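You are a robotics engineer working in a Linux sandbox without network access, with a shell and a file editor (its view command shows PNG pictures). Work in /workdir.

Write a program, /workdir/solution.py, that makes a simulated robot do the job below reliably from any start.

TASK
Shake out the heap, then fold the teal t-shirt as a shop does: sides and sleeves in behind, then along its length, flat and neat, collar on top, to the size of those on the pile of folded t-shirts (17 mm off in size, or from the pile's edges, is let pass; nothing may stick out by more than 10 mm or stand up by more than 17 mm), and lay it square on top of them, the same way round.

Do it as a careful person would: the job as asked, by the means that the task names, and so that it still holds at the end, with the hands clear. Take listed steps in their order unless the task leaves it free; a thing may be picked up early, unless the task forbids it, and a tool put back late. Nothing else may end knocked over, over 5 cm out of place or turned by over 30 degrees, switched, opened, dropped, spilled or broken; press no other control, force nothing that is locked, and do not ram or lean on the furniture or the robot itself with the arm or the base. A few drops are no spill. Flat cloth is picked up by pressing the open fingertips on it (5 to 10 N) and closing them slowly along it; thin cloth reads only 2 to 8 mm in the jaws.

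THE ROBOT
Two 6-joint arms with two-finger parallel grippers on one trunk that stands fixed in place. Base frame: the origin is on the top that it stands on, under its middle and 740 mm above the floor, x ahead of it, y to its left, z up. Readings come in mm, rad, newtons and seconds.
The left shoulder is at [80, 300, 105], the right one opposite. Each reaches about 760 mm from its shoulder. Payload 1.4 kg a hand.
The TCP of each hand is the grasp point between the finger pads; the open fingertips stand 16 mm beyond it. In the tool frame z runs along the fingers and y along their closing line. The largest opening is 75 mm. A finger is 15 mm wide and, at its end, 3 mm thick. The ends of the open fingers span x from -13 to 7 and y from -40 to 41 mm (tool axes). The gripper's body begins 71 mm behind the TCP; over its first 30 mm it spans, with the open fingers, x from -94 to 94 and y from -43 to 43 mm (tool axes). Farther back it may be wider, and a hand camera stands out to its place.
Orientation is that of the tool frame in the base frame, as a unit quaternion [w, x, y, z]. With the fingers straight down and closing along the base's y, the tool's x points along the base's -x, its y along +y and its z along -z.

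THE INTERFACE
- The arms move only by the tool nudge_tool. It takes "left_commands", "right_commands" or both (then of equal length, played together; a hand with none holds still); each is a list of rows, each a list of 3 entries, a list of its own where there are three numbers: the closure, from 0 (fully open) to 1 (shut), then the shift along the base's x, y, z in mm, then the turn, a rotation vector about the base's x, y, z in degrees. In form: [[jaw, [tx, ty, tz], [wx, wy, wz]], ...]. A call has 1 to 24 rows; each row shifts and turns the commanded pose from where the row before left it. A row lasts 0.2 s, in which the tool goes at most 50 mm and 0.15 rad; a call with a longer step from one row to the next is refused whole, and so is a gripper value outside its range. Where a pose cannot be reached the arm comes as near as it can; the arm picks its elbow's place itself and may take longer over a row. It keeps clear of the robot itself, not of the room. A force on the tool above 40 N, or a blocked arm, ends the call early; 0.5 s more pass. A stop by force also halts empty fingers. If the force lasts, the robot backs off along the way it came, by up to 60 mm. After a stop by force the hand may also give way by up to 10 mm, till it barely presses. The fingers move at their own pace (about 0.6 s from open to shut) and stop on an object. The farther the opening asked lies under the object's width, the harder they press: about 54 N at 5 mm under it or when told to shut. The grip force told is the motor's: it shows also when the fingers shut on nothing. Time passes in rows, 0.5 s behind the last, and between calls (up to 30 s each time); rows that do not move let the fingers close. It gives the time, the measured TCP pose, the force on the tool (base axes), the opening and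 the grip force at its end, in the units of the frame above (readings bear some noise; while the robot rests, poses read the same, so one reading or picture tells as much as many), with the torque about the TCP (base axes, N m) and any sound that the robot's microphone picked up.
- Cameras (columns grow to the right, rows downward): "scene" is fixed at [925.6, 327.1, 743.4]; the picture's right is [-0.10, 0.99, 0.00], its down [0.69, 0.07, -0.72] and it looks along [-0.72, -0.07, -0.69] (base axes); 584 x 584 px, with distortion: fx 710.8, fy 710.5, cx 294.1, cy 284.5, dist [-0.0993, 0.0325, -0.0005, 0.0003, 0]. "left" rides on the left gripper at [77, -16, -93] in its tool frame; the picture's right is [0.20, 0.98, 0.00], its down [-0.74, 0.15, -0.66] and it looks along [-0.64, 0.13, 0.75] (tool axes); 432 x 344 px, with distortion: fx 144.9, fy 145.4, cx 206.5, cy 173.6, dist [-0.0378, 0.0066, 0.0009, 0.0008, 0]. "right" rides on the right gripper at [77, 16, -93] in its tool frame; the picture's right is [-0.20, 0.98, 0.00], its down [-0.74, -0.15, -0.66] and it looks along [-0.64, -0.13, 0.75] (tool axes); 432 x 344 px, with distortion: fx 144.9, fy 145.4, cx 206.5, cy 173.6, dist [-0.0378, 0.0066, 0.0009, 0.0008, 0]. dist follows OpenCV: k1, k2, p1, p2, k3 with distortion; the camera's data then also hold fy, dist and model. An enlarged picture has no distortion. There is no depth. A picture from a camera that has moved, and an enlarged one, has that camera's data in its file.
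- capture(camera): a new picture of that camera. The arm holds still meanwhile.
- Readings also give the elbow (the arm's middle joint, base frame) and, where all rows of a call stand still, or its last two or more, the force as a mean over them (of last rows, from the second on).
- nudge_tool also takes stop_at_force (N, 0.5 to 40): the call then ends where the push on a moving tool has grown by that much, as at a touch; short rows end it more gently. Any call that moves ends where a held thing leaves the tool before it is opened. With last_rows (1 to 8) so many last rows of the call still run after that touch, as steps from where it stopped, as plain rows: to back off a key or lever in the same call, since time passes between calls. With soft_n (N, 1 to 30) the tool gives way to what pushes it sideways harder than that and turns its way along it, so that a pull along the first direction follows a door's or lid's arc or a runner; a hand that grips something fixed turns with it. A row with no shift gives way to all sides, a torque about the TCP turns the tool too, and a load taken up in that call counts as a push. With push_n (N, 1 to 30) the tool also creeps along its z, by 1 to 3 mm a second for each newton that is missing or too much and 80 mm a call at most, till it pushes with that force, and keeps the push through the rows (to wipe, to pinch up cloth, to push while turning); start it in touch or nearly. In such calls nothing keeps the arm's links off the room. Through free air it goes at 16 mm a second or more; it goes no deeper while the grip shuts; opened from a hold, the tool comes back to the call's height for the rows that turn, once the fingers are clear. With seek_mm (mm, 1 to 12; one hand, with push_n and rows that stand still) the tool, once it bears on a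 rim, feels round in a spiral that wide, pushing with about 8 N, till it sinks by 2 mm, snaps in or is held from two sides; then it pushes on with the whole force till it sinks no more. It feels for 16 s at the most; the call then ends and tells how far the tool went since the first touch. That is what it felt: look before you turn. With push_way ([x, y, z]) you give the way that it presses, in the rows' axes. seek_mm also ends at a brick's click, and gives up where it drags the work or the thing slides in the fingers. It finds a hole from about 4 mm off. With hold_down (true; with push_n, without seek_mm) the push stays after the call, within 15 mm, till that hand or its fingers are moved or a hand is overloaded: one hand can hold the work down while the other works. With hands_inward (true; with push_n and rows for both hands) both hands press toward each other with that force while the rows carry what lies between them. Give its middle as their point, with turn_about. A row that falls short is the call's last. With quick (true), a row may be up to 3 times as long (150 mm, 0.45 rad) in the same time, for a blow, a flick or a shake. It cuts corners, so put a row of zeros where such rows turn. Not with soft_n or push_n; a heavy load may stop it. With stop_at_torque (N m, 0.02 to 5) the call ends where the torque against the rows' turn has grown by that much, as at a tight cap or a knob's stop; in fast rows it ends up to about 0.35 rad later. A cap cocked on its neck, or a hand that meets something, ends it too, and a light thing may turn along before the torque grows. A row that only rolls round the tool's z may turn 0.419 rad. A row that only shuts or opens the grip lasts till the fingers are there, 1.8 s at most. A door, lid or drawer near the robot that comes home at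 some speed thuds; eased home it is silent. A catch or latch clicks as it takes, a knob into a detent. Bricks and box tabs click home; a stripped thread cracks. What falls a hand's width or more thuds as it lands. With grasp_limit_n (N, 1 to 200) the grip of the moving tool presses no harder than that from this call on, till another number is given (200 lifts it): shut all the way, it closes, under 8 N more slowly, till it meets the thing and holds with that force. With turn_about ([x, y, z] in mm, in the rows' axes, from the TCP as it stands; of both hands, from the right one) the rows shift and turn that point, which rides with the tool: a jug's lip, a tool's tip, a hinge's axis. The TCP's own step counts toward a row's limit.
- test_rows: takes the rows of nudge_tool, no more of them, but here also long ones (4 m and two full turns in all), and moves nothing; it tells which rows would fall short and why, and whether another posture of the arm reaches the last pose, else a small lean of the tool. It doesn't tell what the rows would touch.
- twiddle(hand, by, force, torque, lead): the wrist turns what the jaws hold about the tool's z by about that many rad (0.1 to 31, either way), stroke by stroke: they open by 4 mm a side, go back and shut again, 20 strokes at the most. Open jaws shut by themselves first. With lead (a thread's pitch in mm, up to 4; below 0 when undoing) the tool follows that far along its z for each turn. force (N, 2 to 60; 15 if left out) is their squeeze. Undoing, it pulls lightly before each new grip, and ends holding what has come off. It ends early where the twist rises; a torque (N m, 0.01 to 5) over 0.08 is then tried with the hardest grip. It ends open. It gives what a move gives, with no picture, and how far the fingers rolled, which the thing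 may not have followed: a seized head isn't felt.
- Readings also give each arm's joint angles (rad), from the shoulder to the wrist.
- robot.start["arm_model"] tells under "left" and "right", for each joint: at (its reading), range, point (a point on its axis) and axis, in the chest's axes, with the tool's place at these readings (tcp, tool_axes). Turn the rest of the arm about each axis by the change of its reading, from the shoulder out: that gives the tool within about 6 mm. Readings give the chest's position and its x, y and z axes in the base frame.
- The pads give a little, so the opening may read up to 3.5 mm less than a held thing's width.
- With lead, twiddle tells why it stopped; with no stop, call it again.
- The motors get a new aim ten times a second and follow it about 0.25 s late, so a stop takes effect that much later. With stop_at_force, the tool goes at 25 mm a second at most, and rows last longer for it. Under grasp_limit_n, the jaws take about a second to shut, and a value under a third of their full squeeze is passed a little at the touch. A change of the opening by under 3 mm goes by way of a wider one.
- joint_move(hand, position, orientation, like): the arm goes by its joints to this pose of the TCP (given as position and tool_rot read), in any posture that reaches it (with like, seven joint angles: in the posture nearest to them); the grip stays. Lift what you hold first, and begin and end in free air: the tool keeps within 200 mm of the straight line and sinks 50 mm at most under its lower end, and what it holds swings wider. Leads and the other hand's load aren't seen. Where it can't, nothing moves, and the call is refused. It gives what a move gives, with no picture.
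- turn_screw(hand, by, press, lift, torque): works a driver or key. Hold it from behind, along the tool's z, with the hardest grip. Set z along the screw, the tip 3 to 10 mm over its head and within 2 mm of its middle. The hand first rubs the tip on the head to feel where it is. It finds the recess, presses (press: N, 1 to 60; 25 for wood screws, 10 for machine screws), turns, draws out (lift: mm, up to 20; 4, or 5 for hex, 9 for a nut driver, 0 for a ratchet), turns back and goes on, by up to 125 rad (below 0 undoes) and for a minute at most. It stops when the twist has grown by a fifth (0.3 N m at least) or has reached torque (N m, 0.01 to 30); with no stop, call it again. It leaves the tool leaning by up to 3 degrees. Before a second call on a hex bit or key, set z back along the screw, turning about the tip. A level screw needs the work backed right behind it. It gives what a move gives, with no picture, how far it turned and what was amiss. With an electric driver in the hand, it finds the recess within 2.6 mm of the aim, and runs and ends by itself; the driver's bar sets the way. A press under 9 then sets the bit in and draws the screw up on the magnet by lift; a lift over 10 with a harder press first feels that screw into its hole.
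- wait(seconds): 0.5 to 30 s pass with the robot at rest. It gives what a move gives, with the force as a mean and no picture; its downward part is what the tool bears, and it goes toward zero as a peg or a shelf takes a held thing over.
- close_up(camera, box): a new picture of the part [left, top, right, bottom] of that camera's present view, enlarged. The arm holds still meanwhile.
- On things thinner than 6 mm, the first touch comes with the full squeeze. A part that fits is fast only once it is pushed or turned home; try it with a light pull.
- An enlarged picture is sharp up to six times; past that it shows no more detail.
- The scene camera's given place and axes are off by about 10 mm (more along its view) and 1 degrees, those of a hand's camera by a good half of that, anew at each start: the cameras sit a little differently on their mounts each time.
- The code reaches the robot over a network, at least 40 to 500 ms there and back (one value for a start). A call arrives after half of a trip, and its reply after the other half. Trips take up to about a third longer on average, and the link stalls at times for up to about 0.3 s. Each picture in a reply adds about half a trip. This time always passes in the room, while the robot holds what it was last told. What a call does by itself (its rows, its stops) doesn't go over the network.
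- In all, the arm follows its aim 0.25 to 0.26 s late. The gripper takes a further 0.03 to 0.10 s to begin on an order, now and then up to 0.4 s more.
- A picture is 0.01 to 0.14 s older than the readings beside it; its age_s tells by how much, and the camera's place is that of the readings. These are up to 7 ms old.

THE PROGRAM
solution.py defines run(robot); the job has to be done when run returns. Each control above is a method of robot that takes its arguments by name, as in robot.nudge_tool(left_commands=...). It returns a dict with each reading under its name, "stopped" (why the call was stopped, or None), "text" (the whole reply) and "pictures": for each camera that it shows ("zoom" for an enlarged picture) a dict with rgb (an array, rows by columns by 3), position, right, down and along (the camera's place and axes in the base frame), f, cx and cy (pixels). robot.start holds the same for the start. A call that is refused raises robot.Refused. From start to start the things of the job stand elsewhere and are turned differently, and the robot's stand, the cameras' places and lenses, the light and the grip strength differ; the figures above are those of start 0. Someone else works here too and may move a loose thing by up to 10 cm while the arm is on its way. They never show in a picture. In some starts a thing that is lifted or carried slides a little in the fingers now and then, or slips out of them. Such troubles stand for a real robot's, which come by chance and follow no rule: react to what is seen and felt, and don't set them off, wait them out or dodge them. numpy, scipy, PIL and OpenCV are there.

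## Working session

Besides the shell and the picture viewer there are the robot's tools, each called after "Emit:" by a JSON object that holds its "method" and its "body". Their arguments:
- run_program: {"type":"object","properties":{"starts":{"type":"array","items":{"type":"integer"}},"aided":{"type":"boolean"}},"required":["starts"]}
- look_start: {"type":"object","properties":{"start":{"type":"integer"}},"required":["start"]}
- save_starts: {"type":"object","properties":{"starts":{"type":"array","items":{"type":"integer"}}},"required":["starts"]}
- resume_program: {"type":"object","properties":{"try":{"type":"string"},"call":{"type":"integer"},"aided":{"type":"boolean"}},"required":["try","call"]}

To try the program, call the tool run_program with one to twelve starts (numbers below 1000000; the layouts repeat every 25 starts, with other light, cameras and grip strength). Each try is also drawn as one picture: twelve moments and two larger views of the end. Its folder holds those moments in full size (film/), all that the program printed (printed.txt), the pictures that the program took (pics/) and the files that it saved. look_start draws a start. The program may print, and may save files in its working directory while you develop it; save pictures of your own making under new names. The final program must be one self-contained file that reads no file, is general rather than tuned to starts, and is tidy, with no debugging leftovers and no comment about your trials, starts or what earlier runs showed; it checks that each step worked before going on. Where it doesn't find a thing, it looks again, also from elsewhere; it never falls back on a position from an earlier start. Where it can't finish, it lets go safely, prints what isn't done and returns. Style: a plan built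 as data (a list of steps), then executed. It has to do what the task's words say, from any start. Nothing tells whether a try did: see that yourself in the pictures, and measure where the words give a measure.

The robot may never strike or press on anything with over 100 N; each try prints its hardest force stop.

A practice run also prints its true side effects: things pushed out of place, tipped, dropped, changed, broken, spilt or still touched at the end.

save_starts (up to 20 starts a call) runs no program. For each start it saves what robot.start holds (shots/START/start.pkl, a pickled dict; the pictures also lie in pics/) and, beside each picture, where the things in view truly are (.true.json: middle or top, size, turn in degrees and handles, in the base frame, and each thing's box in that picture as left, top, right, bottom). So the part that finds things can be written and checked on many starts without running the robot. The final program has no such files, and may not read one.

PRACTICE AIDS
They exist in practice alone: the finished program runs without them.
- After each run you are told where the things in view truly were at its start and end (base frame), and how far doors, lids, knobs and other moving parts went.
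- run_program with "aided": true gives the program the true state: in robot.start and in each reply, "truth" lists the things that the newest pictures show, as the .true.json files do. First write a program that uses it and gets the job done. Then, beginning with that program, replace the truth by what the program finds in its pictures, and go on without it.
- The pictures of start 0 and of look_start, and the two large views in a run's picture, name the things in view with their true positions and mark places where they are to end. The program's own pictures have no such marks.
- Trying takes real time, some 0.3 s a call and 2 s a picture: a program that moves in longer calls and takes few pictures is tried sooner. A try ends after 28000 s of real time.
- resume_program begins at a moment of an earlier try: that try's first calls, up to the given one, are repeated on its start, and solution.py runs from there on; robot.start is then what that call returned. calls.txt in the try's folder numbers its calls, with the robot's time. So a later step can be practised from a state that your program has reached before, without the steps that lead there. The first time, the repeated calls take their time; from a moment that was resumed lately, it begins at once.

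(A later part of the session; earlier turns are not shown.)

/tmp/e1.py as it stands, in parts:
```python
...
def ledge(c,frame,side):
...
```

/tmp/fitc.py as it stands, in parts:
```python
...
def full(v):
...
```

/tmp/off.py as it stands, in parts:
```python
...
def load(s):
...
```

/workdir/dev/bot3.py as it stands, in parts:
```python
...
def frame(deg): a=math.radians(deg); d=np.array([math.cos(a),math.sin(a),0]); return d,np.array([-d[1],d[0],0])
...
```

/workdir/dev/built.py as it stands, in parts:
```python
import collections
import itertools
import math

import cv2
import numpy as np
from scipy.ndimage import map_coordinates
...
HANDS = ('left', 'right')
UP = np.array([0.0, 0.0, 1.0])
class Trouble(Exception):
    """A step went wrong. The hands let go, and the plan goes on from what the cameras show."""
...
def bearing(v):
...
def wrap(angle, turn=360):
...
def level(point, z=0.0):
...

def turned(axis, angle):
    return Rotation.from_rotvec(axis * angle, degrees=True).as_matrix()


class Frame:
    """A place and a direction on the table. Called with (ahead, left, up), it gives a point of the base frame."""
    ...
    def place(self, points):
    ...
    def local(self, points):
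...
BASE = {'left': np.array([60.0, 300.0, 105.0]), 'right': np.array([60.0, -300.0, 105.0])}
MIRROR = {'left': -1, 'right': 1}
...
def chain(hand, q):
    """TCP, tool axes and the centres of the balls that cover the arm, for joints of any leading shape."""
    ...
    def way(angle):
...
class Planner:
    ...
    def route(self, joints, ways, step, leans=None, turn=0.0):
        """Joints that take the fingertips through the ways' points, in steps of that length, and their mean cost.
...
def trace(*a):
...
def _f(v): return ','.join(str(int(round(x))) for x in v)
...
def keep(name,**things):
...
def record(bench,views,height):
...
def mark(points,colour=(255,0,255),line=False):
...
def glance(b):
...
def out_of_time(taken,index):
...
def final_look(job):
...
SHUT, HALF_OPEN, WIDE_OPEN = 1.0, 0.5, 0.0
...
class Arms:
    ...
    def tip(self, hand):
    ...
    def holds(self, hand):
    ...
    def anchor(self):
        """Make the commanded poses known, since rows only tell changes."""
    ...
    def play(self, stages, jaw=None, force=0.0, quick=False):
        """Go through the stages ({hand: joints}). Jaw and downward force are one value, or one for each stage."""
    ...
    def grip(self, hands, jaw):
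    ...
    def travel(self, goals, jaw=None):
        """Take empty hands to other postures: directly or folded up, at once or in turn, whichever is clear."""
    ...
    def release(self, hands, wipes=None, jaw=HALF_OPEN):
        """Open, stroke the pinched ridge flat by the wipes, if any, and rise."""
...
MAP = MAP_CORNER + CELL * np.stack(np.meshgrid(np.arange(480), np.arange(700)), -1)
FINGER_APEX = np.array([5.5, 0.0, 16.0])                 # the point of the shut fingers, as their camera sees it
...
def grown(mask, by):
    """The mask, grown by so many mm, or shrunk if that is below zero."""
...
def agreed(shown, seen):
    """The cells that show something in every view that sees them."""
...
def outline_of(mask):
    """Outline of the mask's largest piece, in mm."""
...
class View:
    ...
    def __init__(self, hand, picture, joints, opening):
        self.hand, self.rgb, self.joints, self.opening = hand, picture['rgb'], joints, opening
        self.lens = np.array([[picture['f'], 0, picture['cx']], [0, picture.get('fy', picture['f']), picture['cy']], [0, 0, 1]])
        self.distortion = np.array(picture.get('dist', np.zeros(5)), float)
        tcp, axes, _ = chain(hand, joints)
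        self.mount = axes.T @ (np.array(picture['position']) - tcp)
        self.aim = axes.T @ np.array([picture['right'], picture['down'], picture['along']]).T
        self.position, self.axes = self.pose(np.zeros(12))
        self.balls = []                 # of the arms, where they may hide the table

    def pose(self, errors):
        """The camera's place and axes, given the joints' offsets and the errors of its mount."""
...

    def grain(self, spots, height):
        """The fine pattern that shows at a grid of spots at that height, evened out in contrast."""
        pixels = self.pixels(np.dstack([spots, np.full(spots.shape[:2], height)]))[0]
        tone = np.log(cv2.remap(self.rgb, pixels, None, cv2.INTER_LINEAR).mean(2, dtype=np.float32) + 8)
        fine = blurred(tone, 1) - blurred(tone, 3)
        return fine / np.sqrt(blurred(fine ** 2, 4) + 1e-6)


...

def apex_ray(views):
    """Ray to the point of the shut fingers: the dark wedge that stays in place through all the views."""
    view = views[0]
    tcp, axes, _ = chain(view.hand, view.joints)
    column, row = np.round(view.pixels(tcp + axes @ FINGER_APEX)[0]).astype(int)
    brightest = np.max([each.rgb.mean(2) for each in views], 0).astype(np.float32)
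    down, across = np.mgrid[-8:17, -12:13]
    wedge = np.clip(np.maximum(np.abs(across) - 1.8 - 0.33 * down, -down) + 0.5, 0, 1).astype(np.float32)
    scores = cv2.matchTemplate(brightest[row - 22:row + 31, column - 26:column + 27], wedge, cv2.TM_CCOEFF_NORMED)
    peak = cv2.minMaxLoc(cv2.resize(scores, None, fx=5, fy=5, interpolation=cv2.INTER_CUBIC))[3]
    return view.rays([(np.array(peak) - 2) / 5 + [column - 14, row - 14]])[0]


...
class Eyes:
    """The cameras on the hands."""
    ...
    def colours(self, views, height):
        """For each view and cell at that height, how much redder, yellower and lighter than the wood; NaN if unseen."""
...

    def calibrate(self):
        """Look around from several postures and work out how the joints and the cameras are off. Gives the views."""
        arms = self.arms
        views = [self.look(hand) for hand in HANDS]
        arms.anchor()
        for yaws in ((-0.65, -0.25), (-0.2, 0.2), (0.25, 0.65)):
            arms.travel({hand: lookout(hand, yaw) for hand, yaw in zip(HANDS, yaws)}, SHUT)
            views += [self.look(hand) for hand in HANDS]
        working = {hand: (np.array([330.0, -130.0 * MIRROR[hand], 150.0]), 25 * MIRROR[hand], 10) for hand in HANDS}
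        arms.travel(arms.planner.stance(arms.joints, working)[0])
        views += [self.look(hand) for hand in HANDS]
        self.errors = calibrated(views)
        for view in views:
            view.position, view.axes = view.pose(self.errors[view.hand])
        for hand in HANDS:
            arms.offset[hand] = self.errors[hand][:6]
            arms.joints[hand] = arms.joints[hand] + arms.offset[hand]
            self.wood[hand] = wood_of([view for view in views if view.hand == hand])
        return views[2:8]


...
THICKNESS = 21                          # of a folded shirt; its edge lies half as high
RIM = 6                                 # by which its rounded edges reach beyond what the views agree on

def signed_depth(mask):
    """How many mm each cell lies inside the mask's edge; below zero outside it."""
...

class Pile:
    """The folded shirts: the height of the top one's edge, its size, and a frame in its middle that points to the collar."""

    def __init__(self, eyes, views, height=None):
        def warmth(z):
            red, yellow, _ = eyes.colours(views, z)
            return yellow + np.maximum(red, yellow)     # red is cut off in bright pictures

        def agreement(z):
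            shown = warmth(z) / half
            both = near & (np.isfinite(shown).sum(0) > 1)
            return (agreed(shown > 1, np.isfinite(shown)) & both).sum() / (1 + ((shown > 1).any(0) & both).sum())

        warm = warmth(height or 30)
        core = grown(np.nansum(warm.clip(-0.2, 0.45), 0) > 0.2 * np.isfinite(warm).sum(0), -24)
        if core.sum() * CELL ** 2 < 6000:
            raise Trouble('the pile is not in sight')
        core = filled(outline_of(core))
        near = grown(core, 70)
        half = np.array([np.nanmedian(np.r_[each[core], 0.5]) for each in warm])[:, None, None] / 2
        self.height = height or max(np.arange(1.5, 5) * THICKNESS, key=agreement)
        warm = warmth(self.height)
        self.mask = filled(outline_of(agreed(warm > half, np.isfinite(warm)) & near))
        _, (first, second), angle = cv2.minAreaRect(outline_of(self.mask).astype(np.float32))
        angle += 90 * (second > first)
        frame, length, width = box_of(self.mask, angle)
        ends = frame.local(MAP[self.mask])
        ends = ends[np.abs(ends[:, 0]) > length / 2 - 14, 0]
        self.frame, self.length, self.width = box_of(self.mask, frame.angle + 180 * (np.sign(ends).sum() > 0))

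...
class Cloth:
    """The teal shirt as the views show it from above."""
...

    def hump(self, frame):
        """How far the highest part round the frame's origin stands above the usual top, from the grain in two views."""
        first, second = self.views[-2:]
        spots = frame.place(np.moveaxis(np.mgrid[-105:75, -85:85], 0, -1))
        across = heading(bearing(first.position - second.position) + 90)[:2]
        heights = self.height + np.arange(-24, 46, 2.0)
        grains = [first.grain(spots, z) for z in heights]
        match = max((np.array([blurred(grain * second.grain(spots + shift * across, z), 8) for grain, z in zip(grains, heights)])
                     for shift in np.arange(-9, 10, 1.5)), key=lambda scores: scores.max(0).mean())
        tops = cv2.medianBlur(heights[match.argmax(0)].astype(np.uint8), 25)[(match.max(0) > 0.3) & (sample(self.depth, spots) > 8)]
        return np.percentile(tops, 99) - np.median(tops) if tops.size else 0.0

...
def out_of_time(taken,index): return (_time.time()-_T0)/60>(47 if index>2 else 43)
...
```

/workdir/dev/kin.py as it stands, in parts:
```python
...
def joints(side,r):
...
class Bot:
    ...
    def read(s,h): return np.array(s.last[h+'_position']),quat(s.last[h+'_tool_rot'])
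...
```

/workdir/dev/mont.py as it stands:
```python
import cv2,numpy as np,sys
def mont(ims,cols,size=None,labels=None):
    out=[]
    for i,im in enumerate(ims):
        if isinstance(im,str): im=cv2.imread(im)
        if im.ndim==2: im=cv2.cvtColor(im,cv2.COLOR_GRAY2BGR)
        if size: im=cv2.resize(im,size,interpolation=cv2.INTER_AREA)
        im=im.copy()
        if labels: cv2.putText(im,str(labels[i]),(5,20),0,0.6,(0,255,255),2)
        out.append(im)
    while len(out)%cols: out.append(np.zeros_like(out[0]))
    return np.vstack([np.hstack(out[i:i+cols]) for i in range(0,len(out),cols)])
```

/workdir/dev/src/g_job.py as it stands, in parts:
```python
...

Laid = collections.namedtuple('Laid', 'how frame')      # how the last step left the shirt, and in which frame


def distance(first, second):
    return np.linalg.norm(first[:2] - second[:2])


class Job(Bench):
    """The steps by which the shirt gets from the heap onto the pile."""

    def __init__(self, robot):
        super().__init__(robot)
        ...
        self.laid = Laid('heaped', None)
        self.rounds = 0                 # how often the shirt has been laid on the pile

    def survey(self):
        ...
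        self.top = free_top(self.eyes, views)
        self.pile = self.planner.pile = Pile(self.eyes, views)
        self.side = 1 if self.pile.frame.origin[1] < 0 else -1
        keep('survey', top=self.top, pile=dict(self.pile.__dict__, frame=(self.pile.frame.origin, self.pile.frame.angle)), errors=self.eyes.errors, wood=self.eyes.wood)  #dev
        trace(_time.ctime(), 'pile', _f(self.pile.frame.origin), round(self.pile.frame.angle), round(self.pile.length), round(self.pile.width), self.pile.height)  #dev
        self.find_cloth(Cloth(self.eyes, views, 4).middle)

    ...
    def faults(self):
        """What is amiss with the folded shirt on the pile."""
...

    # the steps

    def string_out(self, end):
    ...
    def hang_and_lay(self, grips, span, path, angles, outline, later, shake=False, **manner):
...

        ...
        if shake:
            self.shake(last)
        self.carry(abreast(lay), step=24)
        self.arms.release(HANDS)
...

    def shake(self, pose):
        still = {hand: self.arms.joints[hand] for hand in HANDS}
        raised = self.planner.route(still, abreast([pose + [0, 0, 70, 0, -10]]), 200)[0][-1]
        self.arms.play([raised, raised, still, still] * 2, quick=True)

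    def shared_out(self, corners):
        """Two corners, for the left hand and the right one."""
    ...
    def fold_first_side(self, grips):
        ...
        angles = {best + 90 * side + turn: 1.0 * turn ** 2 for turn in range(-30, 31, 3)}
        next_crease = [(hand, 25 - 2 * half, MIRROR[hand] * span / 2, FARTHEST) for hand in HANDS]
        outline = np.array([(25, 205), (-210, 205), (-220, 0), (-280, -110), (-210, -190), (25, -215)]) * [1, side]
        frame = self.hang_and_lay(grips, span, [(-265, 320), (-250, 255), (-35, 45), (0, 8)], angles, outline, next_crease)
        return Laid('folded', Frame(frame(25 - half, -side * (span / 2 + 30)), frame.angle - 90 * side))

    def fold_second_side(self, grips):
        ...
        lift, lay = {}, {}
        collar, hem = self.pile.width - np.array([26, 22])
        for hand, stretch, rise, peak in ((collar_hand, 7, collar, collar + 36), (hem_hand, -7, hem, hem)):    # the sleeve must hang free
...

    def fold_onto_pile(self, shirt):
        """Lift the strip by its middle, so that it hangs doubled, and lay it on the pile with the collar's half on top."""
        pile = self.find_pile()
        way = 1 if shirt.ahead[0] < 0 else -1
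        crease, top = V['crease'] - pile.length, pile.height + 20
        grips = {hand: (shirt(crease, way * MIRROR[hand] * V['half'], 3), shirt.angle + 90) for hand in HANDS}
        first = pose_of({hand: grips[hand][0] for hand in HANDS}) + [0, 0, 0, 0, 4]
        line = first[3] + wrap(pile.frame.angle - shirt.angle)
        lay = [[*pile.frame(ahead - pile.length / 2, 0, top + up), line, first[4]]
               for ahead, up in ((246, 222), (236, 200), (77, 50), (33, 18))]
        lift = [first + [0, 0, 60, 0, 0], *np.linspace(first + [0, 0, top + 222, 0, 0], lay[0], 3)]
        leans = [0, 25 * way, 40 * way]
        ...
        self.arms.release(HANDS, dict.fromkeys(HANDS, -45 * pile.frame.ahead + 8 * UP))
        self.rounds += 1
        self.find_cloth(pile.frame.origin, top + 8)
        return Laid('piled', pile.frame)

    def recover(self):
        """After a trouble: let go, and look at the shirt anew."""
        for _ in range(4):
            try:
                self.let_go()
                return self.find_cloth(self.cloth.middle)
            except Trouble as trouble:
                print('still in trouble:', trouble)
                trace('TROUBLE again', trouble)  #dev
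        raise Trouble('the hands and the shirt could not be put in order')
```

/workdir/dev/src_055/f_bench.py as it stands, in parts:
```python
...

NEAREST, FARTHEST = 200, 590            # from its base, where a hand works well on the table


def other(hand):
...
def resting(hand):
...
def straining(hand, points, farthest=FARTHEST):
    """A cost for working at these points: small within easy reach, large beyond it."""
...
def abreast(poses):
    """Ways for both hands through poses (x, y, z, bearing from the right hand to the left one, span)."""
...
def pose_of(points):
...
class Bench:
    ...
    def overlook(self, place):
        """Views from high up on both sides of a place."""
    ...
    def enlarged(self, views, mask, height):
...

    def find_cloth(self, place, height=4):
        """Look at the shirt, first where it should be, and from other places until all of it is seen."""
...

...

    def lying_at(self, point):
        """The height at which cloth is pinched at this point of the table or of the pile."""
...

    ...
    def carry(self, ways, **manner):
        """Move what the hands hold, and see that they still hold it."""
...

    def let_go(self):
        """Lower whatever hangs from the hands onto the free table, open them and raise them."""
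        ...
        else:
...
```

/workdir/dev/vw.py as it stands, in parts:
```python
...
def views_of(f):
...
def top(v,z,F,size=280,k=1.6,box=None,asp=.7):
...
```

View /workdir/dev/m1.png

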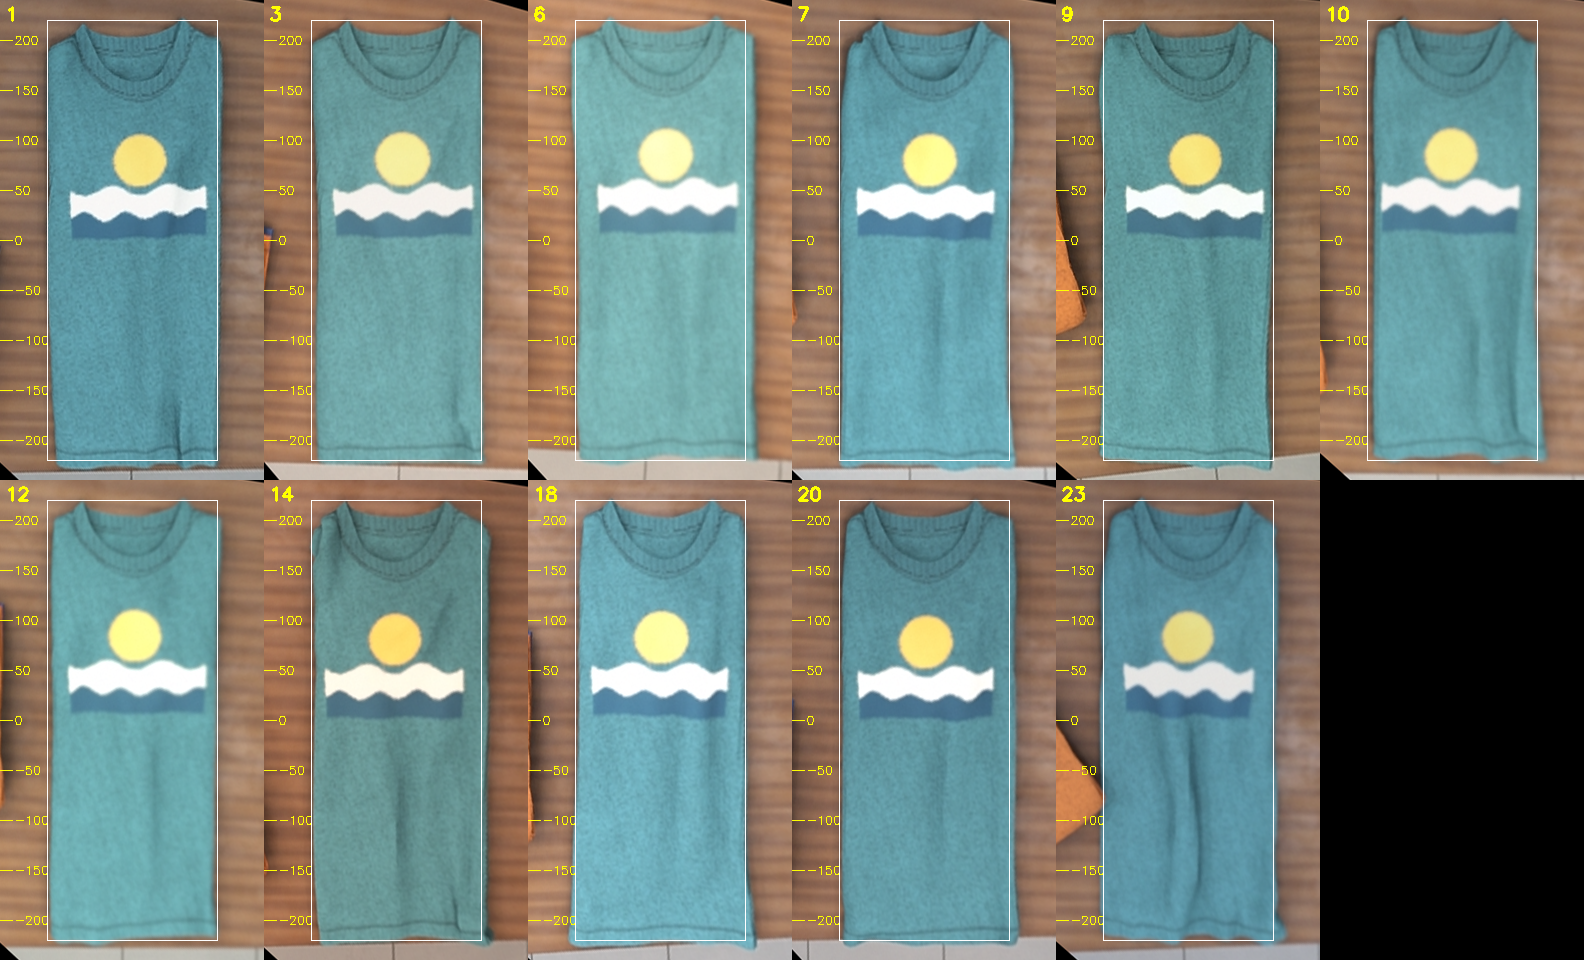

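```bash
cd /workdir/dev; cp -r src src_056; grep -h "UTC\|2026 pile" /workdir/data/056/*/log.txt | awk '{print $(NF-2),$(NF-1)}' | tr '\n' ';'; echo; cat mock.py | head -80; cat /tmp/sub.py
```

```text
216 174;214 171;210 171;216 173;215 173;213 171;214 171;215 169;213 169;217 176;215 169;214 171;
# kinematic stand-in that draws a flat picture of the table; only to catch slips in the code
import sys,os,glob,runpy,pickle,time; sys.path.insert(0,'/workdir/dev')
import numpy as np, cv2, math
from scipy.spatial.transform import Rotation as Rot
import built as B
from built import *
from scipy.optimize import least_squares
def jn(hand,a):
    sign=MIRROR[hand]; return np.array([sign*a[0],a[1],a[3],a[4],sign*(a[5]-math.pi/2),sign*a[6]])
class Mock:
    class Refused(Exception): pass
    def __init__(s,cloths,pile=((278,-161),134),square=False):
        s.table=((MAP[...,0]<780)&(MAP[...,1]>-410)&(MAP[...,1]<410)&(np.linalg.norm(MAP-[690,-290],axis=-1)>70)&(np.linalg.norm(MAP-[700,-140],axis=-1)>70)) if square else (MAP.sum(-1)<990)&(MAP[...,0]-MAP[...,1]<650)&(np.linalg.norm(MAP-[60,300],axis=-1)>90)&(np.linalg.norm(MAP-[150,580],axis=-1)>130)
        s.st=pickle.load(open('/workdir/shots/8/start.pkl','rb')); s.q={h:jn(h,s.st[h+'_joint angles']) for h in HANDS}; s.jaw=dict.fromkeys(HANDS,0.); s.t=0; s.cloths=cloths; s.n=0; s.shown=-1; s.held=False
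        s.p={h:chain(h,s.q[h])[:2] for h in HANDS}; s.mount={h:View(h,s.st['pictures'][h],s.q[h],75) for h in HANDS}; s.pile=Frame(*pile); s.start=s.out(); s.start['pictures']=s.st['pictures']; s.worst=99
    def out(s):
        r=dict(text='',stopped=None,time_s=round(s.t,1))
        for h in HANDS:
            q,g=s.q[h],MIRROR[h]; r[h+'_joint angles']=[g*q[0],q[1],0,q[2],q[3],g*q[4]+math.pi/2,g*q[5]]; r[h+'_opening']=round(max(75*(1-s.jaw[h]),6.5 if s.held else 0),1); r[h+'_force']=[0,0,0]
        return r
    def solve(s,h):
        p,R=s.p[h]
        def f(q): t,A,_=chain(h,q); return np.r_[t-p,200*Rot.from_matrix(A@R.T).as_rotvec()]
        s.q[h]=least_squares(f,s.q[h],method='lm').x
    def nudge_tool(s,left_commands=None,right_commands=None,quick=False,**k):
        for i in range(len(left_commands or right_commands)):
            for h,c in(('left',left_commands),('right',right_commands)):
                if not c: continue
                j,d,w=c[i]; assert len(c)<=24 and 0<=j<=1 and np.linalg.norm(d)<=50*(3 if quick else 1) and np.radians(np.linalg.norm(w))<=.15*(3 if quick else 1),(j,d,w)
                s.p[h]=(s.p[h][0]+d,Rot.from_rotvec(w,degrees=True).as_matrix()@s.p[h][1]); s.solve(h)
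                if j==1 and s.jaw[h]<1 and s.p[h][0][2]<45: s.held=True
                if j<1 and s.jaw[h]==1 and s.held: s.held=False; s.n=min(s.n+1,len(s.cloths)-1)
                s.jaw[h]=j
            g=gaps(*[chain(h,s.q[h])[2] for h in HANDS]).min(); s.worst=min(s.worst,g)
            if g<18: B.trace('   GAP',round(g),'row',i)
        s.t+=.7+.2*len(left_commands or right_commands); return s.out()
    def joint_move(s,hand,position,orientation,like=None): s.q[hand]=jn(hand,like); s.p[hand]=chain(hand,s.q[hand])[:2]; return s.out()
    def wait(s,seconds): return s.out()
    def draw(s,h):
        d=dict(s.st['pictures'][h]); m=s.mount[h]; t,R,_=chain(h,s.q[h]); P=t+R@m.mount; A=R@m.aim; d.update(position=P,right=A[:,0],down=A[:,1],along=A[:,2])
        v,u=np.mgrid[:344,:432]; r=m.rays(np.c_[u.ravel(),v.ravel()])@A.T; r[:,2]=np.minimum(r[:,2],-1e-3); im=np.zeros((344,432,3),np.uint8)+np.uint8([150,150,150])
        def lay(mask,z,col):
            c=to_cells(P+r*((z-P[2])/r[:,2])[:,None]).reshape(344,432,2).astype(np.float32); im[cv2.remap(mask.astype(np.uint8),c,None,0)>0]=col
        lay(s.table,0,(150,110,84))
        lay(filled(s.pile.place([(-108,87),(92,87),(108,49),(100,0),(108,-49),(92,-87),(-108,-87)])),32,(230,130,70))
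        if s.shown!=s.n: s.now=s.cloths[s.n](); s.shown=s.n
        o,sun,z=s.now; lay(filled(o),z,(70,130,135))
        if sun is not None: lay(filled(sun),z,(230,215,170))
        d['rgb']=im; return d
    def capture(s,camera): return dict(pictures={camera:s.draw(camera) if camera!='scene' else s.st['pictures']['scene']})
    def close_up(s,camera,box): return dict(pictures={'zoom':s.draw(camera) if camera!='scene' else None})
def go(cloths,**k):
    os.makedirs('/tmp/mock_start8',exist_ok=True); os.chdir('/tmp/mock_start8'); os.system('rm -f *'); open('log.txt','w')
    B.MOST_STEPS=7; B.calibrated=lambda views:{h:np.zeros(12) for h in HANDS}; m=Mock(cloths,**k); t=time.time(); B.run(m); print('mock ok',round(time.time()-t),'s, robot',round(m.t),'s, least gap',round(m.worst))

half=[(-430,0),(-430,155),(-195,152),(-215,200),(-110,235),(-38,124),(-25,98),(-11,70),(0,53),(-10,0)]; T=np.array(half+[(a,-b) for a,b in half[-2:0:-1]],float)
PR=np.array([(-205,50),(-105,50),(-105,-50),(-205,-50)],float)
def whole(pile,heap=(490,146),square=False):
    L={}; pf=B.Bench.place_for
    def spy(self,*a): L['f']=pf(self,*a); L['job']=self; return L['f']
    B.Bench.place_for=spy; side=1 if pile[0][1]<0 else -1
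    def st(F,poly,pr=None,z=4): return F.place(np.array(poly,float)),None if pr is None else F.place(pr),z
    def q(): f=L['f']; return st(Frame(f(25-430),f.angle+180),T,PR)
    def one():
        f=L['f']; h=T.copy(); h[:,1]=np.minimum(T[:,1]*side,92)*side; L['F']=Frame(f(25-90,-side*215),f.angle-90*side); return st(L['F'],h,PR)
    def two(): h=T.copy(); h[:,1]=np.clip(T[:,1],-92,92); return st(L['F'],h,PR)
    cl=[lambda:st(Frame(heap,0),[(-90,0),(0,110),(90,0),(0,-120)]),lambda:st(L['f'],[(15,20),(-350,80),(-480,0),(-350,-60),(15,-20)]),
        lambda:st(L['f'],[(15,240),(-60,235),(-90,155),(-330,155),(-330,-155),(-90,-155),(-60,-235),(15,-240)]),q,one,two,lambda:st(Frame(*pile),[(-110,92),(110,92),(110,-92),(-110,-92)],z=55)]
    go(cl,pile=pile,square=square); B.Bench.place_for=pf
if __name__=='__main__':
    P={'a':((278,-161),134),'b':((208,-90),138),'c':((244,-122),107),'d':((257,-171),152),'e':((230,-190),167),'s':((244,195),7)}[sys.argv[1]]
    B.V.update(eval(sys.argv[2]) if len(sys.argv)>2 else {}); whole(P,(163,-131) if sys.argv[1]=='s' else (490,146),sys.argv[1]=='s')
def sub(f,a,b):
    f='/workdir/dev/src/'+f+'.py'; s=open(f).read(); assert s.count(a)==1,(f,s.count(a),a); open(f,'w').write(s.replace(a,b))
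```

```bash
cd /workdir/dev; cat > /tmp/ed1.py <<'E'
import sys; sys.path.insert(0,'/tmp'); from sub import sub
sub('a_model','import collections\nimport itertools\nimport math\n','import collections\nimport contextlib\nimport itertools\nimport math\nimport time\n')
# things
sub('d_things',"""        def warmth(z):
            red, yellow, _ = eyes.colours(views, z)
            return yellow + np.maximum(red, yellow)     # red is cut off in bright pictures

        def agreement(z):
            shown = warmth(z) / half
""","""        def agreement(z):
            shown = warmth(eyes, views, z) / half
""")
sub('d_things',"warm = warmth(height or 30)","warm = warmth(eyes, views, height or 30)")
sub('d_things',"warm = warmth(self.height)","warm = warmth(eyes, views, self.height)")
sub('d_things',"""class Pile:
""",'''def warmth(eyes, views, height):
    """For each view and cell, how much more orange than the wood it shows; NaN if unseen."""
    red, yellow, _ = eyes.colours(views, height)
    return yellow + np.maximum(red, yellow)     # red is cut off in bright pictures


class Pile:
''')
sub('d_things',"""    def hump(self, frame):""",'''    def ledge(self, frame, side):
        """How far a lower layer shows beside the top one on that side: a line of shadow then runs inside the outline."""
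        ahead, left = frame.local(self.outline).T
        flank = (side * left > 0) & (np.abs(ahead - 20) < 50)
        along, inset = np.mgrid[-20:70, 2:46]
        edge = np.polyval(np.polyfit(ahead[flank], left[flank], 1), along)
        found = []
        for view in self.views[-2:]:
            dips = []
            for fan in np.arange(-0.05, 0.3, 0.025):
                tone = view.tone(frame.place(np.stack([along, edge - side * (inset + fan * (along - 60))], -1)), self.height)
                dips.append(np.median(np.minimum(tone[:, :-8], tone[:, 8:]) - tone[:, 4:-4], 0))
            darkest = np.max(dips, 0)
            if darkest.max() > 0.08:
                found.append(inset[0, 4 + darkest.argmax()])
        return np.mean(found or [0])

    def hump(self, frame):''')
sub('c_eyes',"""    def grain(self, spots, height):
        \"\"\"The fine pattern that shows at a grid of spots at that height, evened out in contrast.\"\"\"
        pixels = self.pixels(np.dstack([spots, np.full(spots.shape[:2], height)]))[0]
        tone = np.log(cv2.remap(self.rgb, pixels, None, cv2.INTER_LINEAR).mean(2, dtype=np.float32) + 8)
""","""    def tone(self, spots, height):
        \"\"\"The logarithm of the brightness at a grid of spots at that height.\"\"\"
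        pixels = self.pixels(np.dstack([spots, np.full(spots.shape[:2], height)]))[0]
        return np.log(cv2.remap(self.rgb, pixels, None, cv2.INTER_LINEAR).mean(2, dtype=np.float32) + 8)

    def grain(self, spots, height):
        \"\"\"The fine pattern that shows at a grid of spots at that height, evened out in contrast.\"\"\"
        tone = self.tone(spots, height)
""")
sub('c_eyes',"""def apex_ray(views):
    \"\"\"Ray to the point of the shut fingers: the dark wedge that stays in place through all the views.\"\"\"
    view = views[0]
    tcp, axes, _ = chain(view.hand, view.joints)
    column, row = np.round(view.pixels(tcp + axes @ FINGER_APEX)[0]).astype(int)
""","""def apex_ray(views):
    \"\"\"Ray to the point of the shut fingers: the dark wedge that stays in place through all the views.\"\"\"
    view = views[0]
    column, row = view.apex
""")
sub('c_eyes',"""        self.position, self.axes = self.pose(np.zeros(12))
""","""        self.position, self.axes = self.pose(np.zeros(12))
        self.apex = np.round(self.pixels(tcp + axes @ FINGER_APEX)[0]).astype(int)      # where shut fingers end
""")
sub('c_eyes',"""    def calibrate(self):""",'''    def teal_at_fingertips(self, view):
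        column, row = view.apex
        tone = np.log(view.rgb[row - 10:row + 8, column - 10:column + 11] + 8.0) - self.wood[view.hand]
        return (tone[..., 0] - tone[..., 1] < -0.5).mean() > 0.1

    def calibrate(self):''')
# bench
sub('f_bench',"""NEAREST, FARTHEST = 200, 590            # from its base, where a hand works well on the table
""","""NEAREST, FARTHEST = 200, 590            # from its base, where a hand works well on the table
ELSEWHERE = ((400, 350), (400, -350), (400, 0))     # where to look for what is not where it was expected
""")
s=open('/workdir/dev/src/f_bench.py').read()
a=s.index("    def find_cloth("); b=s.index("    def lying_at(")
s=s[:a]+'''    def looks(self, place):
        """Ever more views: first of the place, then of the rest of the table."""
        views = []
        for spot in (place, *ELSEWHERE):
            views = views + self.overlook(spot)
            yield views

    def find_cloth(self, place, height=4):
        """Look at the shirt, first where it should be, and from other places until all of it is seen."""
        for views in self.looks(place):
            try:
                cloth = Cloth(self.eyes, views, height)
            except Trouble:
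                continue
            if cloth.whole:
                close = self.enlarged(views if len(views) == 2 else self.overlook(cloth.middle), cloth.mask, height)
                closer = Cloth(self.eyes, close, height)
                self.cloth = closer if closer.whole else cloth
                record(self, close, height)  #dev
                return
        for hand in HANDS:
            if all(self.eyes.teal_at_fingertips(view) for view in views if view.hand == hand):
                self.shake_off(hand)
                raise Trouble('the shirt was caught on a finger')
        self.cloth = Cloth(self.eyes, views, height)
        record(self, views, height)  #dev

    def find_pile(self, place):
        """Look at the pile, first where it should be, then from other places."""
        for views in self.looks(place):
            try:
                rough = Pile(self.eyes, views, self.pile and self.pile.height)
            except Trouble:
                continue
            if len(views) > 2 or distance(rough.frame.origin, place) > 40:
                views = self.overlook(rough.frame.origin)
            views = self.enlarged(views, rough.mask, rough.height)
            self.pile = self.planner.pile = Pile(self.eyes, views)
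            keep('pile', views=[view.__dict__ for view in views], wood=self.eyes.wood, height=rough.height)  #dev
            return self.pile
        raise Trouble('the pile is not in sight')

'''+s[b:]
a=s.index("    def let_go(")
s=s[:a]+'''    def open_spot(self, hands):
        """A place in the open middle of the table, which these hands reach."""
        room = signed_depth(self.top & ~self.pile.mask)
        spots = MAP[room > min(190, room.max() - 10)]
        return level(spots[sum(straining(hand, spots) for hand in hands).argmin()])

    def hover(self, hand, point):
        """Take one hand to a point in the air, with the other one out of its way."""
        self.arms.travel({other(hand): resting(other(hand))})
        stance = self.planner.stance(self.arms.joints, {hand: (point, bearing(point - BASE[hand]), 0)})[0]
        self.arms.travel({hand: stance[hand]})

    def shake(self, ways, times):
        """Flick the hands to the ends of the ways and back."""
        still = {hand: self.arms.joints[hand] for hand in ways}
        away = self.planner.route(self.arms.joints, ways, 200)[0][-1]
        self.arms.play([away, away, still, still] * times, quick=True)

    def shake_off(self, hand):
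        """Free a finger from cloth that has caught on it: shake the open hand, then stroke the table with it."""
        spot = self.open_spot([hand])
        self.hover(hand, spot + 260 * UP)
        self.arms.grip([hand], WIDE_OPEN)
        self.shake({hand: [spot + 385 * UP]}, 4)
        self.arms.carry({hand: [spot + [0, sideways, up] for sideways, up in ((0, 25), (45, 15), (-45, 15), (0, 200))]}, 35)

    def let_go(self):
        """Lower whatever hangs from the hands onto the free table, open them and raise them."""
        arms = self.arms
        arms.anchor()
        for hand in HANDS:
            if arms.tip(hand)[2] < 110:
                arms.release([hand], jaw=min(HALF_OPEN, arms.jaw[hand]))
        holding = [hand for hand in HANDS if arms.holds(hand)]
        if not holding:
            return
        spot = self.open_spot(holding)
        if len(holding) == 2:
            *_, height, _, span = pose_of({hand: arms.tip(hand) for hand in HANDS})
            arms.carry(abreast([[*spot[:2], up, 90, span] for up in (height, 50)]), 30)
        else:
            self.hover(holding[0], spot + 250 * UP)
            arms.carry({holding[0]: [spot + 50 * UP]}, 30)
        arms.release(holding, jaw=WIDE_OPEN)
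        arms.carry({hand: [arms.tip(hand) + 100 * UP] for hand in holding}, 45)
'''
open('/workdir/dev/src/f_bench.py','w').write(s)
sub('g_job',"""def distance(first, second):
    return np.linalg.norm(first[:2] - second[:2])


""","")
sub('a_model',"""def turned(axis, angle):""","""def distance(first, second):
    \"\"\"Between two points, seen from above.\"\"\"
    return math.dist(first[:2], second[:2])


def turned(axis, angle):""")
sub('g_job',"""            self.shake(last)
""","""            self.shake(abreast([last + [0, 0, 70, 0, -10]]), 2)
""")
sub('g_job',"""    def shake(self, pose):
        still = {hand: self.arms.joints[hand] for hand in HANDS}
        raised = self.planner.route(still, abreast([pose + [0, 0, 70, 0, -10]]), 200)[0][-1]
        self.arms.play([raised, raised, still, still] * 2, quick=True)

""","")
sub('g_job',"""        self.pile = self.planner.pile = Pile(self.eyes, views)
        self.side = 1 if self.pile.frame.origin[1] < 0 else -1
""","""        pile_at = shirt_at = ELSEWHERE[-1]
        with contextlib.suppress(Trouble):
            self.pile = Pile(self.eyes, views)
            pile_at = self.pile.frame.origin
        with contextlib.suppress(Trouble):
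            shirt_at = Cloth(self.eyes, views, 4).middle
        self.side = 1 if self.find_pile(pile_at).frame.origin[1] < 0 else -1
""")
sub('g_job',"self.find_cloth(Cloth(self.eyes, views, 4).middle)","self.find_cloth(shirt_at)")
sub('g_job',"(hand, 25 - 2 * half, MIRROR","(hand, 31 - 2 * half, MIRROR")
sub('g_job',"Frame(frame(25 - half,","Frame(frame(28 - half,")
sub('g_job',"self.pile.width - np.array([26, 22])","self.pile.width - np.array([32, 28])")
sub('g_job',"pile = self.find_pile()","pile = self.find_pile(self.pile.frame.origin)")
sub('g_job',"""        grips = {hand: (shirt(crease, way * MIRROR[hand] * V['half'], 3), shirt.angle + 90) for hand in HANDS}
        first = pose_of({hand: grips[hand][0] for hand in HANDS}) + [0, 0, 0, 0, 4]
        line = first[3] + wrap(pile.frame.angle - shirt.angle)
        lay = [[*pile.frame(ahead - pile.length / 2, 0, top + up), line, first[4]]
               for ahead, up in ((246, 222), (236, 200), (77, 50), (33, 18))]
""","""        fold = Frame(shirt(crease), shirt.angle - self.side * V['skew'])
        bed = Frame(pile.frame(-pile.length / 2), pile.frame.angle + self.side * V['turn'])
        grips = {hand: (fold(0, way * MIRROR[hand] * V['half'], 3), fold.angle + 90) for hand in HANDS}
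        first = pose_of({hand: grips[hand][0] for hand in HANDS}) + [0, 0, 0, 0, 4]
        line = first[3] + wrap(bed.angle - fold.angle)
        lay = [[*bed(ahead, 0, top + up), line, first[4]] for ahead, up in ((246, 222), (236, 200), (77, 50), (33, 18))]
""")
E
python /tmp/ed1.py && grep -n "def faults" -A32 src/g_job.py | head -5
```

```text
106:    def faults(self):
107-        """What is amiss with the folded shirt on the pile."""
108-        cloth, pile = self.cloth, self.pile
109-        ahead, left = pile.frame.local(cloth.outline).T
110-        half = np.array([pile.length, pile.width]) / 2 + RIM
```

```bash
cd /workdir/dev; cat > /tmp/e3.py <<'E'
import sys,glob,re; sys.path.insert(0,'/workdir/dev')
from vw import *
ims=[];lab=[]
for s in (1,10,12,20):
    D=f'/workdir/data/056/{s}'; d,W=views_of(sorted(glob.glob(D+'/k*_pile.pkl'))[0]); e=Eyes.__new__(Eyes); e.wood=d['wood']; P=Pile(e,W)
    t=[t for t in pickle.load(open(sorted(glob.glob(D+'/k*_truth.pkl'))[0],'rb'))['truth'] if 'orange' in t['name']][0]
    print(s,P.frame.origin.round(),round(P.frame.angle),round(P.length),round(P.width),t['centre'],t['yaw'])
    for v in W: ims.append(top(v,31.5,P.frame,140,1.5,(229,189),.9)); lab.append(f'{s} {v.hand} {np.round(np.r_[P.frame.local(v.position),v.position[2]])}')
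cv2.imwrite('/workdir/dev/m1.png',mont(ims,4,None,lab))
E
python /tmp/e3.py
```

```text
1 [ 250. -188.    0.] 125 217 178 [254.0, -185.0, 31.0] 35.0
10 [ 260. -132.    0.] 145 215 175 [256.0, -133.0, 31.0] 53.0
12 [205. -89.   0.] 139 215 174 [208.0, -90.0, 31.0] 48.0
20 [ 267. -185.    0.] 137 220 178 [255.0, -186.0, 31.0] 45.0
```

View /workdir/dev/m1.png

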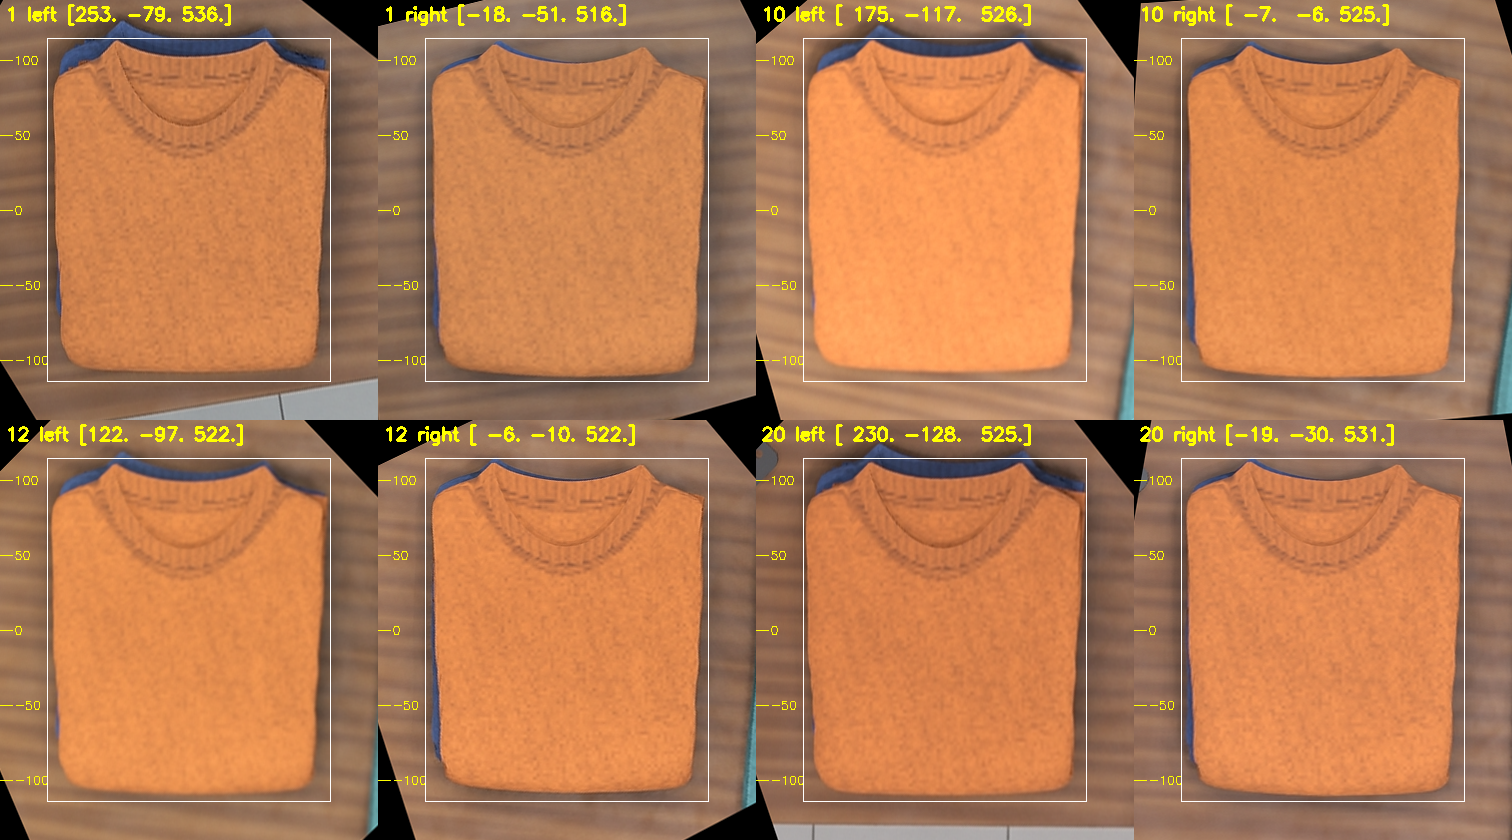

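```bash
cd /workdir/dev; cat > /tmp/ed2.py <<'E'
import sys; sys.path.insert(0,'/tmp'); from sub import sub
sub('d_things',"RIM = 6                                 # by which its rounded edges reach beyond what the views agree on","RIM = 4                                 # by which its widest parts reach beyond its straight sides")
f='/workdir/dev/src/g_job.py'; s=open(f).read()
a=s.index("    def faults("); b=s.index("    # the steps\n")
s=s[:a]+'''    def pile_shows(self):
        """Whether the pile shows beside the shirt, outside the place where it was."""
        warm = warmth(self.eyes, self.cloth.views, self.pile.height)
        astray = agreed(warm > 0.35, np.isfinite(warm)) & grown(self.cloth.mask, 50) & ~grown(self.pile.mask, 10)
        return grown(astray & (self.cloth.depth < -10), -5).any()

    def flaws(self):
        """By how many mm the shirt on the pile misses each demand; None if it doesn't lie on it the same way round."""
        cloth, pile = self.cloth, self.pile
        ahead, left = pile.frame.local(cloth.outline).T
        half = np.array([pile.length, pile.width]) / 2 + RIM
        beyond = np.array([[-ahead.min(), -left.min()], [ahead.max(), left.max()]]) - half
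        flanks, middle = np.abs(ahead + 15) < half[0] - 35, np.abs(left) < half[1] - 30
        edges = [(-left, flanks), (left, flanks), (-ahead, middle)]
        if np.abs(beyond).max() > 50 or not cloth.chest or cloth.chest.ahead @ pile.frame.ahead < 0.95 or self.pile_shows():
            trace('RESULT none', _f(beyond.ravel()), cloth.chest and cloth.chest.ahead @ pile.frame.ahead, self.pile_shows()); final_look(self)  #dev
            return None
        bulges = [out.max() - np.percentile(out[along & (out > 0)], 60) for out, along in edges]
        ledges = [cloth.ledge(pile.frame, side) for side in (-1, 1)]
        trace('RESULT back,right,front,left', _f(beyond.ravel()), 'size', _f(beyond.sum(0)), 'bulges', _f(bulges), 'ledges', _f(ledges), 'hump', cloth.hump(pile.frame), 'pile', round(pile.length), round(pile.width), pile.height); mark(outline_of(pile.mask), (255, 128, 0), True); final_look(self)  #dev
        return dict(zip(LET_PASS, (np.abs(beyond.sum(0)).max(), np.abs(beyond).max(), max(bulges + ledges), cloth.hump(pile.frame))))

    def neat_on_pile(self, strictness):
        """Whether the shirt lies on the pile with no flaw over that share of what is let pass."""
        flaws = self.flaws()
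        if flaws is None:
            print('  the shirt does not lie square on the pile')
            return False
        print('  ' + ', '.join(f'{name} by {size:.0f} mm' for name, size in flaws.items()))
        return all(round(size) <= round(strictness * LET_PASS[name]) for name, size in flaws.items())

'''+s[b:]
s=s.replace("""Laid = collections.namedtuple(""","""LET_PASS = {'off in size': 17, "off the pile's edges": 17, 'sticks out': 10, 'stands up': 17}
Laid = collections.namedtuple(""")
s=s.replace("        self.rounds = 0                 # how often the shirt has been laid on the pile\n","").replace("        self.rounds += 1\n","")
a=s.index("    def recover(")
s=s[:a]+'''    def recover(self):
        """After a trouble: let go, and look at the shirt anew."""
        for _ in range(6):
            try:
                self.let_go()
                return self.find_cloth(self.cloth.middle)
            except Trouble as trouble:
                print('  still in trouble:', trouble)
                trace('TROUBLE again', trouble)  #dev
        raise Trouble('the hands and the shirt could not be put in order')
'''
open(f,'w').write(s)
open('/workdir/dev/src/h_run.py','w').write('''# ------------------------------------------------------------------ the plan

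Step = collections.namedtuple('Step', 'name needs act')     # needs() gives what act works on, or None
MOST_STEPS, MOST_SECONDS = 56, 4.2 * 3600
LAST_ROUND = 0.76                       # share of that allowance after which the shirt is not taken off the pile again


def next_step(plan, taken):
    """The latest step of the plan that the shirt is ready for, and what it works on. Folds come only in their order."""
    latest = max(3, taken[-1] + 1 if taken else 0)
    if len(taken) > 2 and len(set(taken[-3:])) == 1:
        latest = 0
    for index in range(min(latest, len(plan) - 1), -1, -1):
        subject = plan[index].needs()
        if subject is not None:
            return index, subject
    raise Trouble('the shirt is ready for no step')


def carry_out(job, plan):
    """Take steps until the shirt lies neatly on the pile. While much time is left, it has to be well within the limits."""
    taken, begun = [], time.time()
    while (spent := max(len(taken) / MOST_STEPS, (time.time() - begun) / MOST_SECONDS)) < 1 or job.laid.how == 'piled':
        if job.laid.how == 'piled':
            if job.neat_on_pile(np.interp(spent, (0.3, LAST_ROUND), (0.8, 1))):
                return True
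            if spent > LAST_ROUND:
                return False
        index, subject = next_step(plan, taken)
        if out_of_time(taken, index): return False  #dev
        print(plan[index].name)
        trace('OP', plan[index].name, 'min', round((_time.time() - _T0) / 60))  #dev
        taken.append(index)
        try:
            job.laid = plan[index].act(subject)
        except Trouble as trouble:
            print('  trouble:', trouble)
            trace('TROUBLE', trouble); glance(job)  #dev
            job.recover()
    return False


def run(robot):
    job = Job(robot)
    plan = [Step('string the heap out', job.loose_end, job.string_out),
            Step('shake it out by two corners', job.far_corners, job.spread),
            Step('lay it flat from its hem', job.hem, job.spread_from_hem),
            Step('fold the first side in behind', job.first_crease, job.fold_first_side),
            Step('fold the second side in behind', job.second_crease, job.fold_second_side),
            Step('fold it along its length onto the pile', job.strip, job.fold_onto_pile)]
    try:
        job.survey()
        done = carry_out(job, plan)
    except Trouble as trouble:
        print('giving up:', trouble)
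        done = False
    print('The teal shirt lies folded on the pile.' if done else 'Not done: the teal shirt is not neatly folded on the pile.')
''')
E
python /tmp/ed2.py; sed -n 40,62p src/g_job.py
```

```text
    def loose_end(self):
        """The end to hang the cloth from: what hung lowest, one that brings the front to the top, or a pointed one."""
        cloth, shirt, (how, frame) = self.cloth, self.face_down(), self.laid
        if shirt:
            return cloth.outline[(shirt.local(cloth.outline) @ [-1, self.side]).argmax()]
        if how in ('loosened', 'strung', 'spread'):
            return cloth.outline[frame.local(cloth.outline)[:, 0].argmin()]
        if how != 'heaped' and cloth.chest:
            return cloth.outline[(cloth.chest.local(cloth.outline) @ [1, -0.7 * self.side]).argmax()]
        return min(cloth.ends(), key=cloth.bluntness)

    def far_corners(self):
        """Two corners to spread the cloth by: its ends, or what hung lowest and the end that is farther from that."""
        cloth, (how, frame) = self.cloth, self.laid
        if not (how == 'strung' or (how == 'spread' and cloth.area > OPENED)):
            return None
        corners = cloth.ends()
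        if how == 'spread' and not (cloth.chest and cloth.chest.ahead @ frame.ahead > 0.8):
            ahead, left = frame.local(cloth.outline).T
            lowest = cloth.outline[ahead.argmin()]
            corners = lowest, max(cloth.outline[[left.argmin(), left.argmax()]], key=lambda end: distance(end, lowest))
        corners = self.shared_out(corners)
        face_up = not cloth.chest or level(corners[1] - corners[0]) @ cloth.chest.left > 0
```

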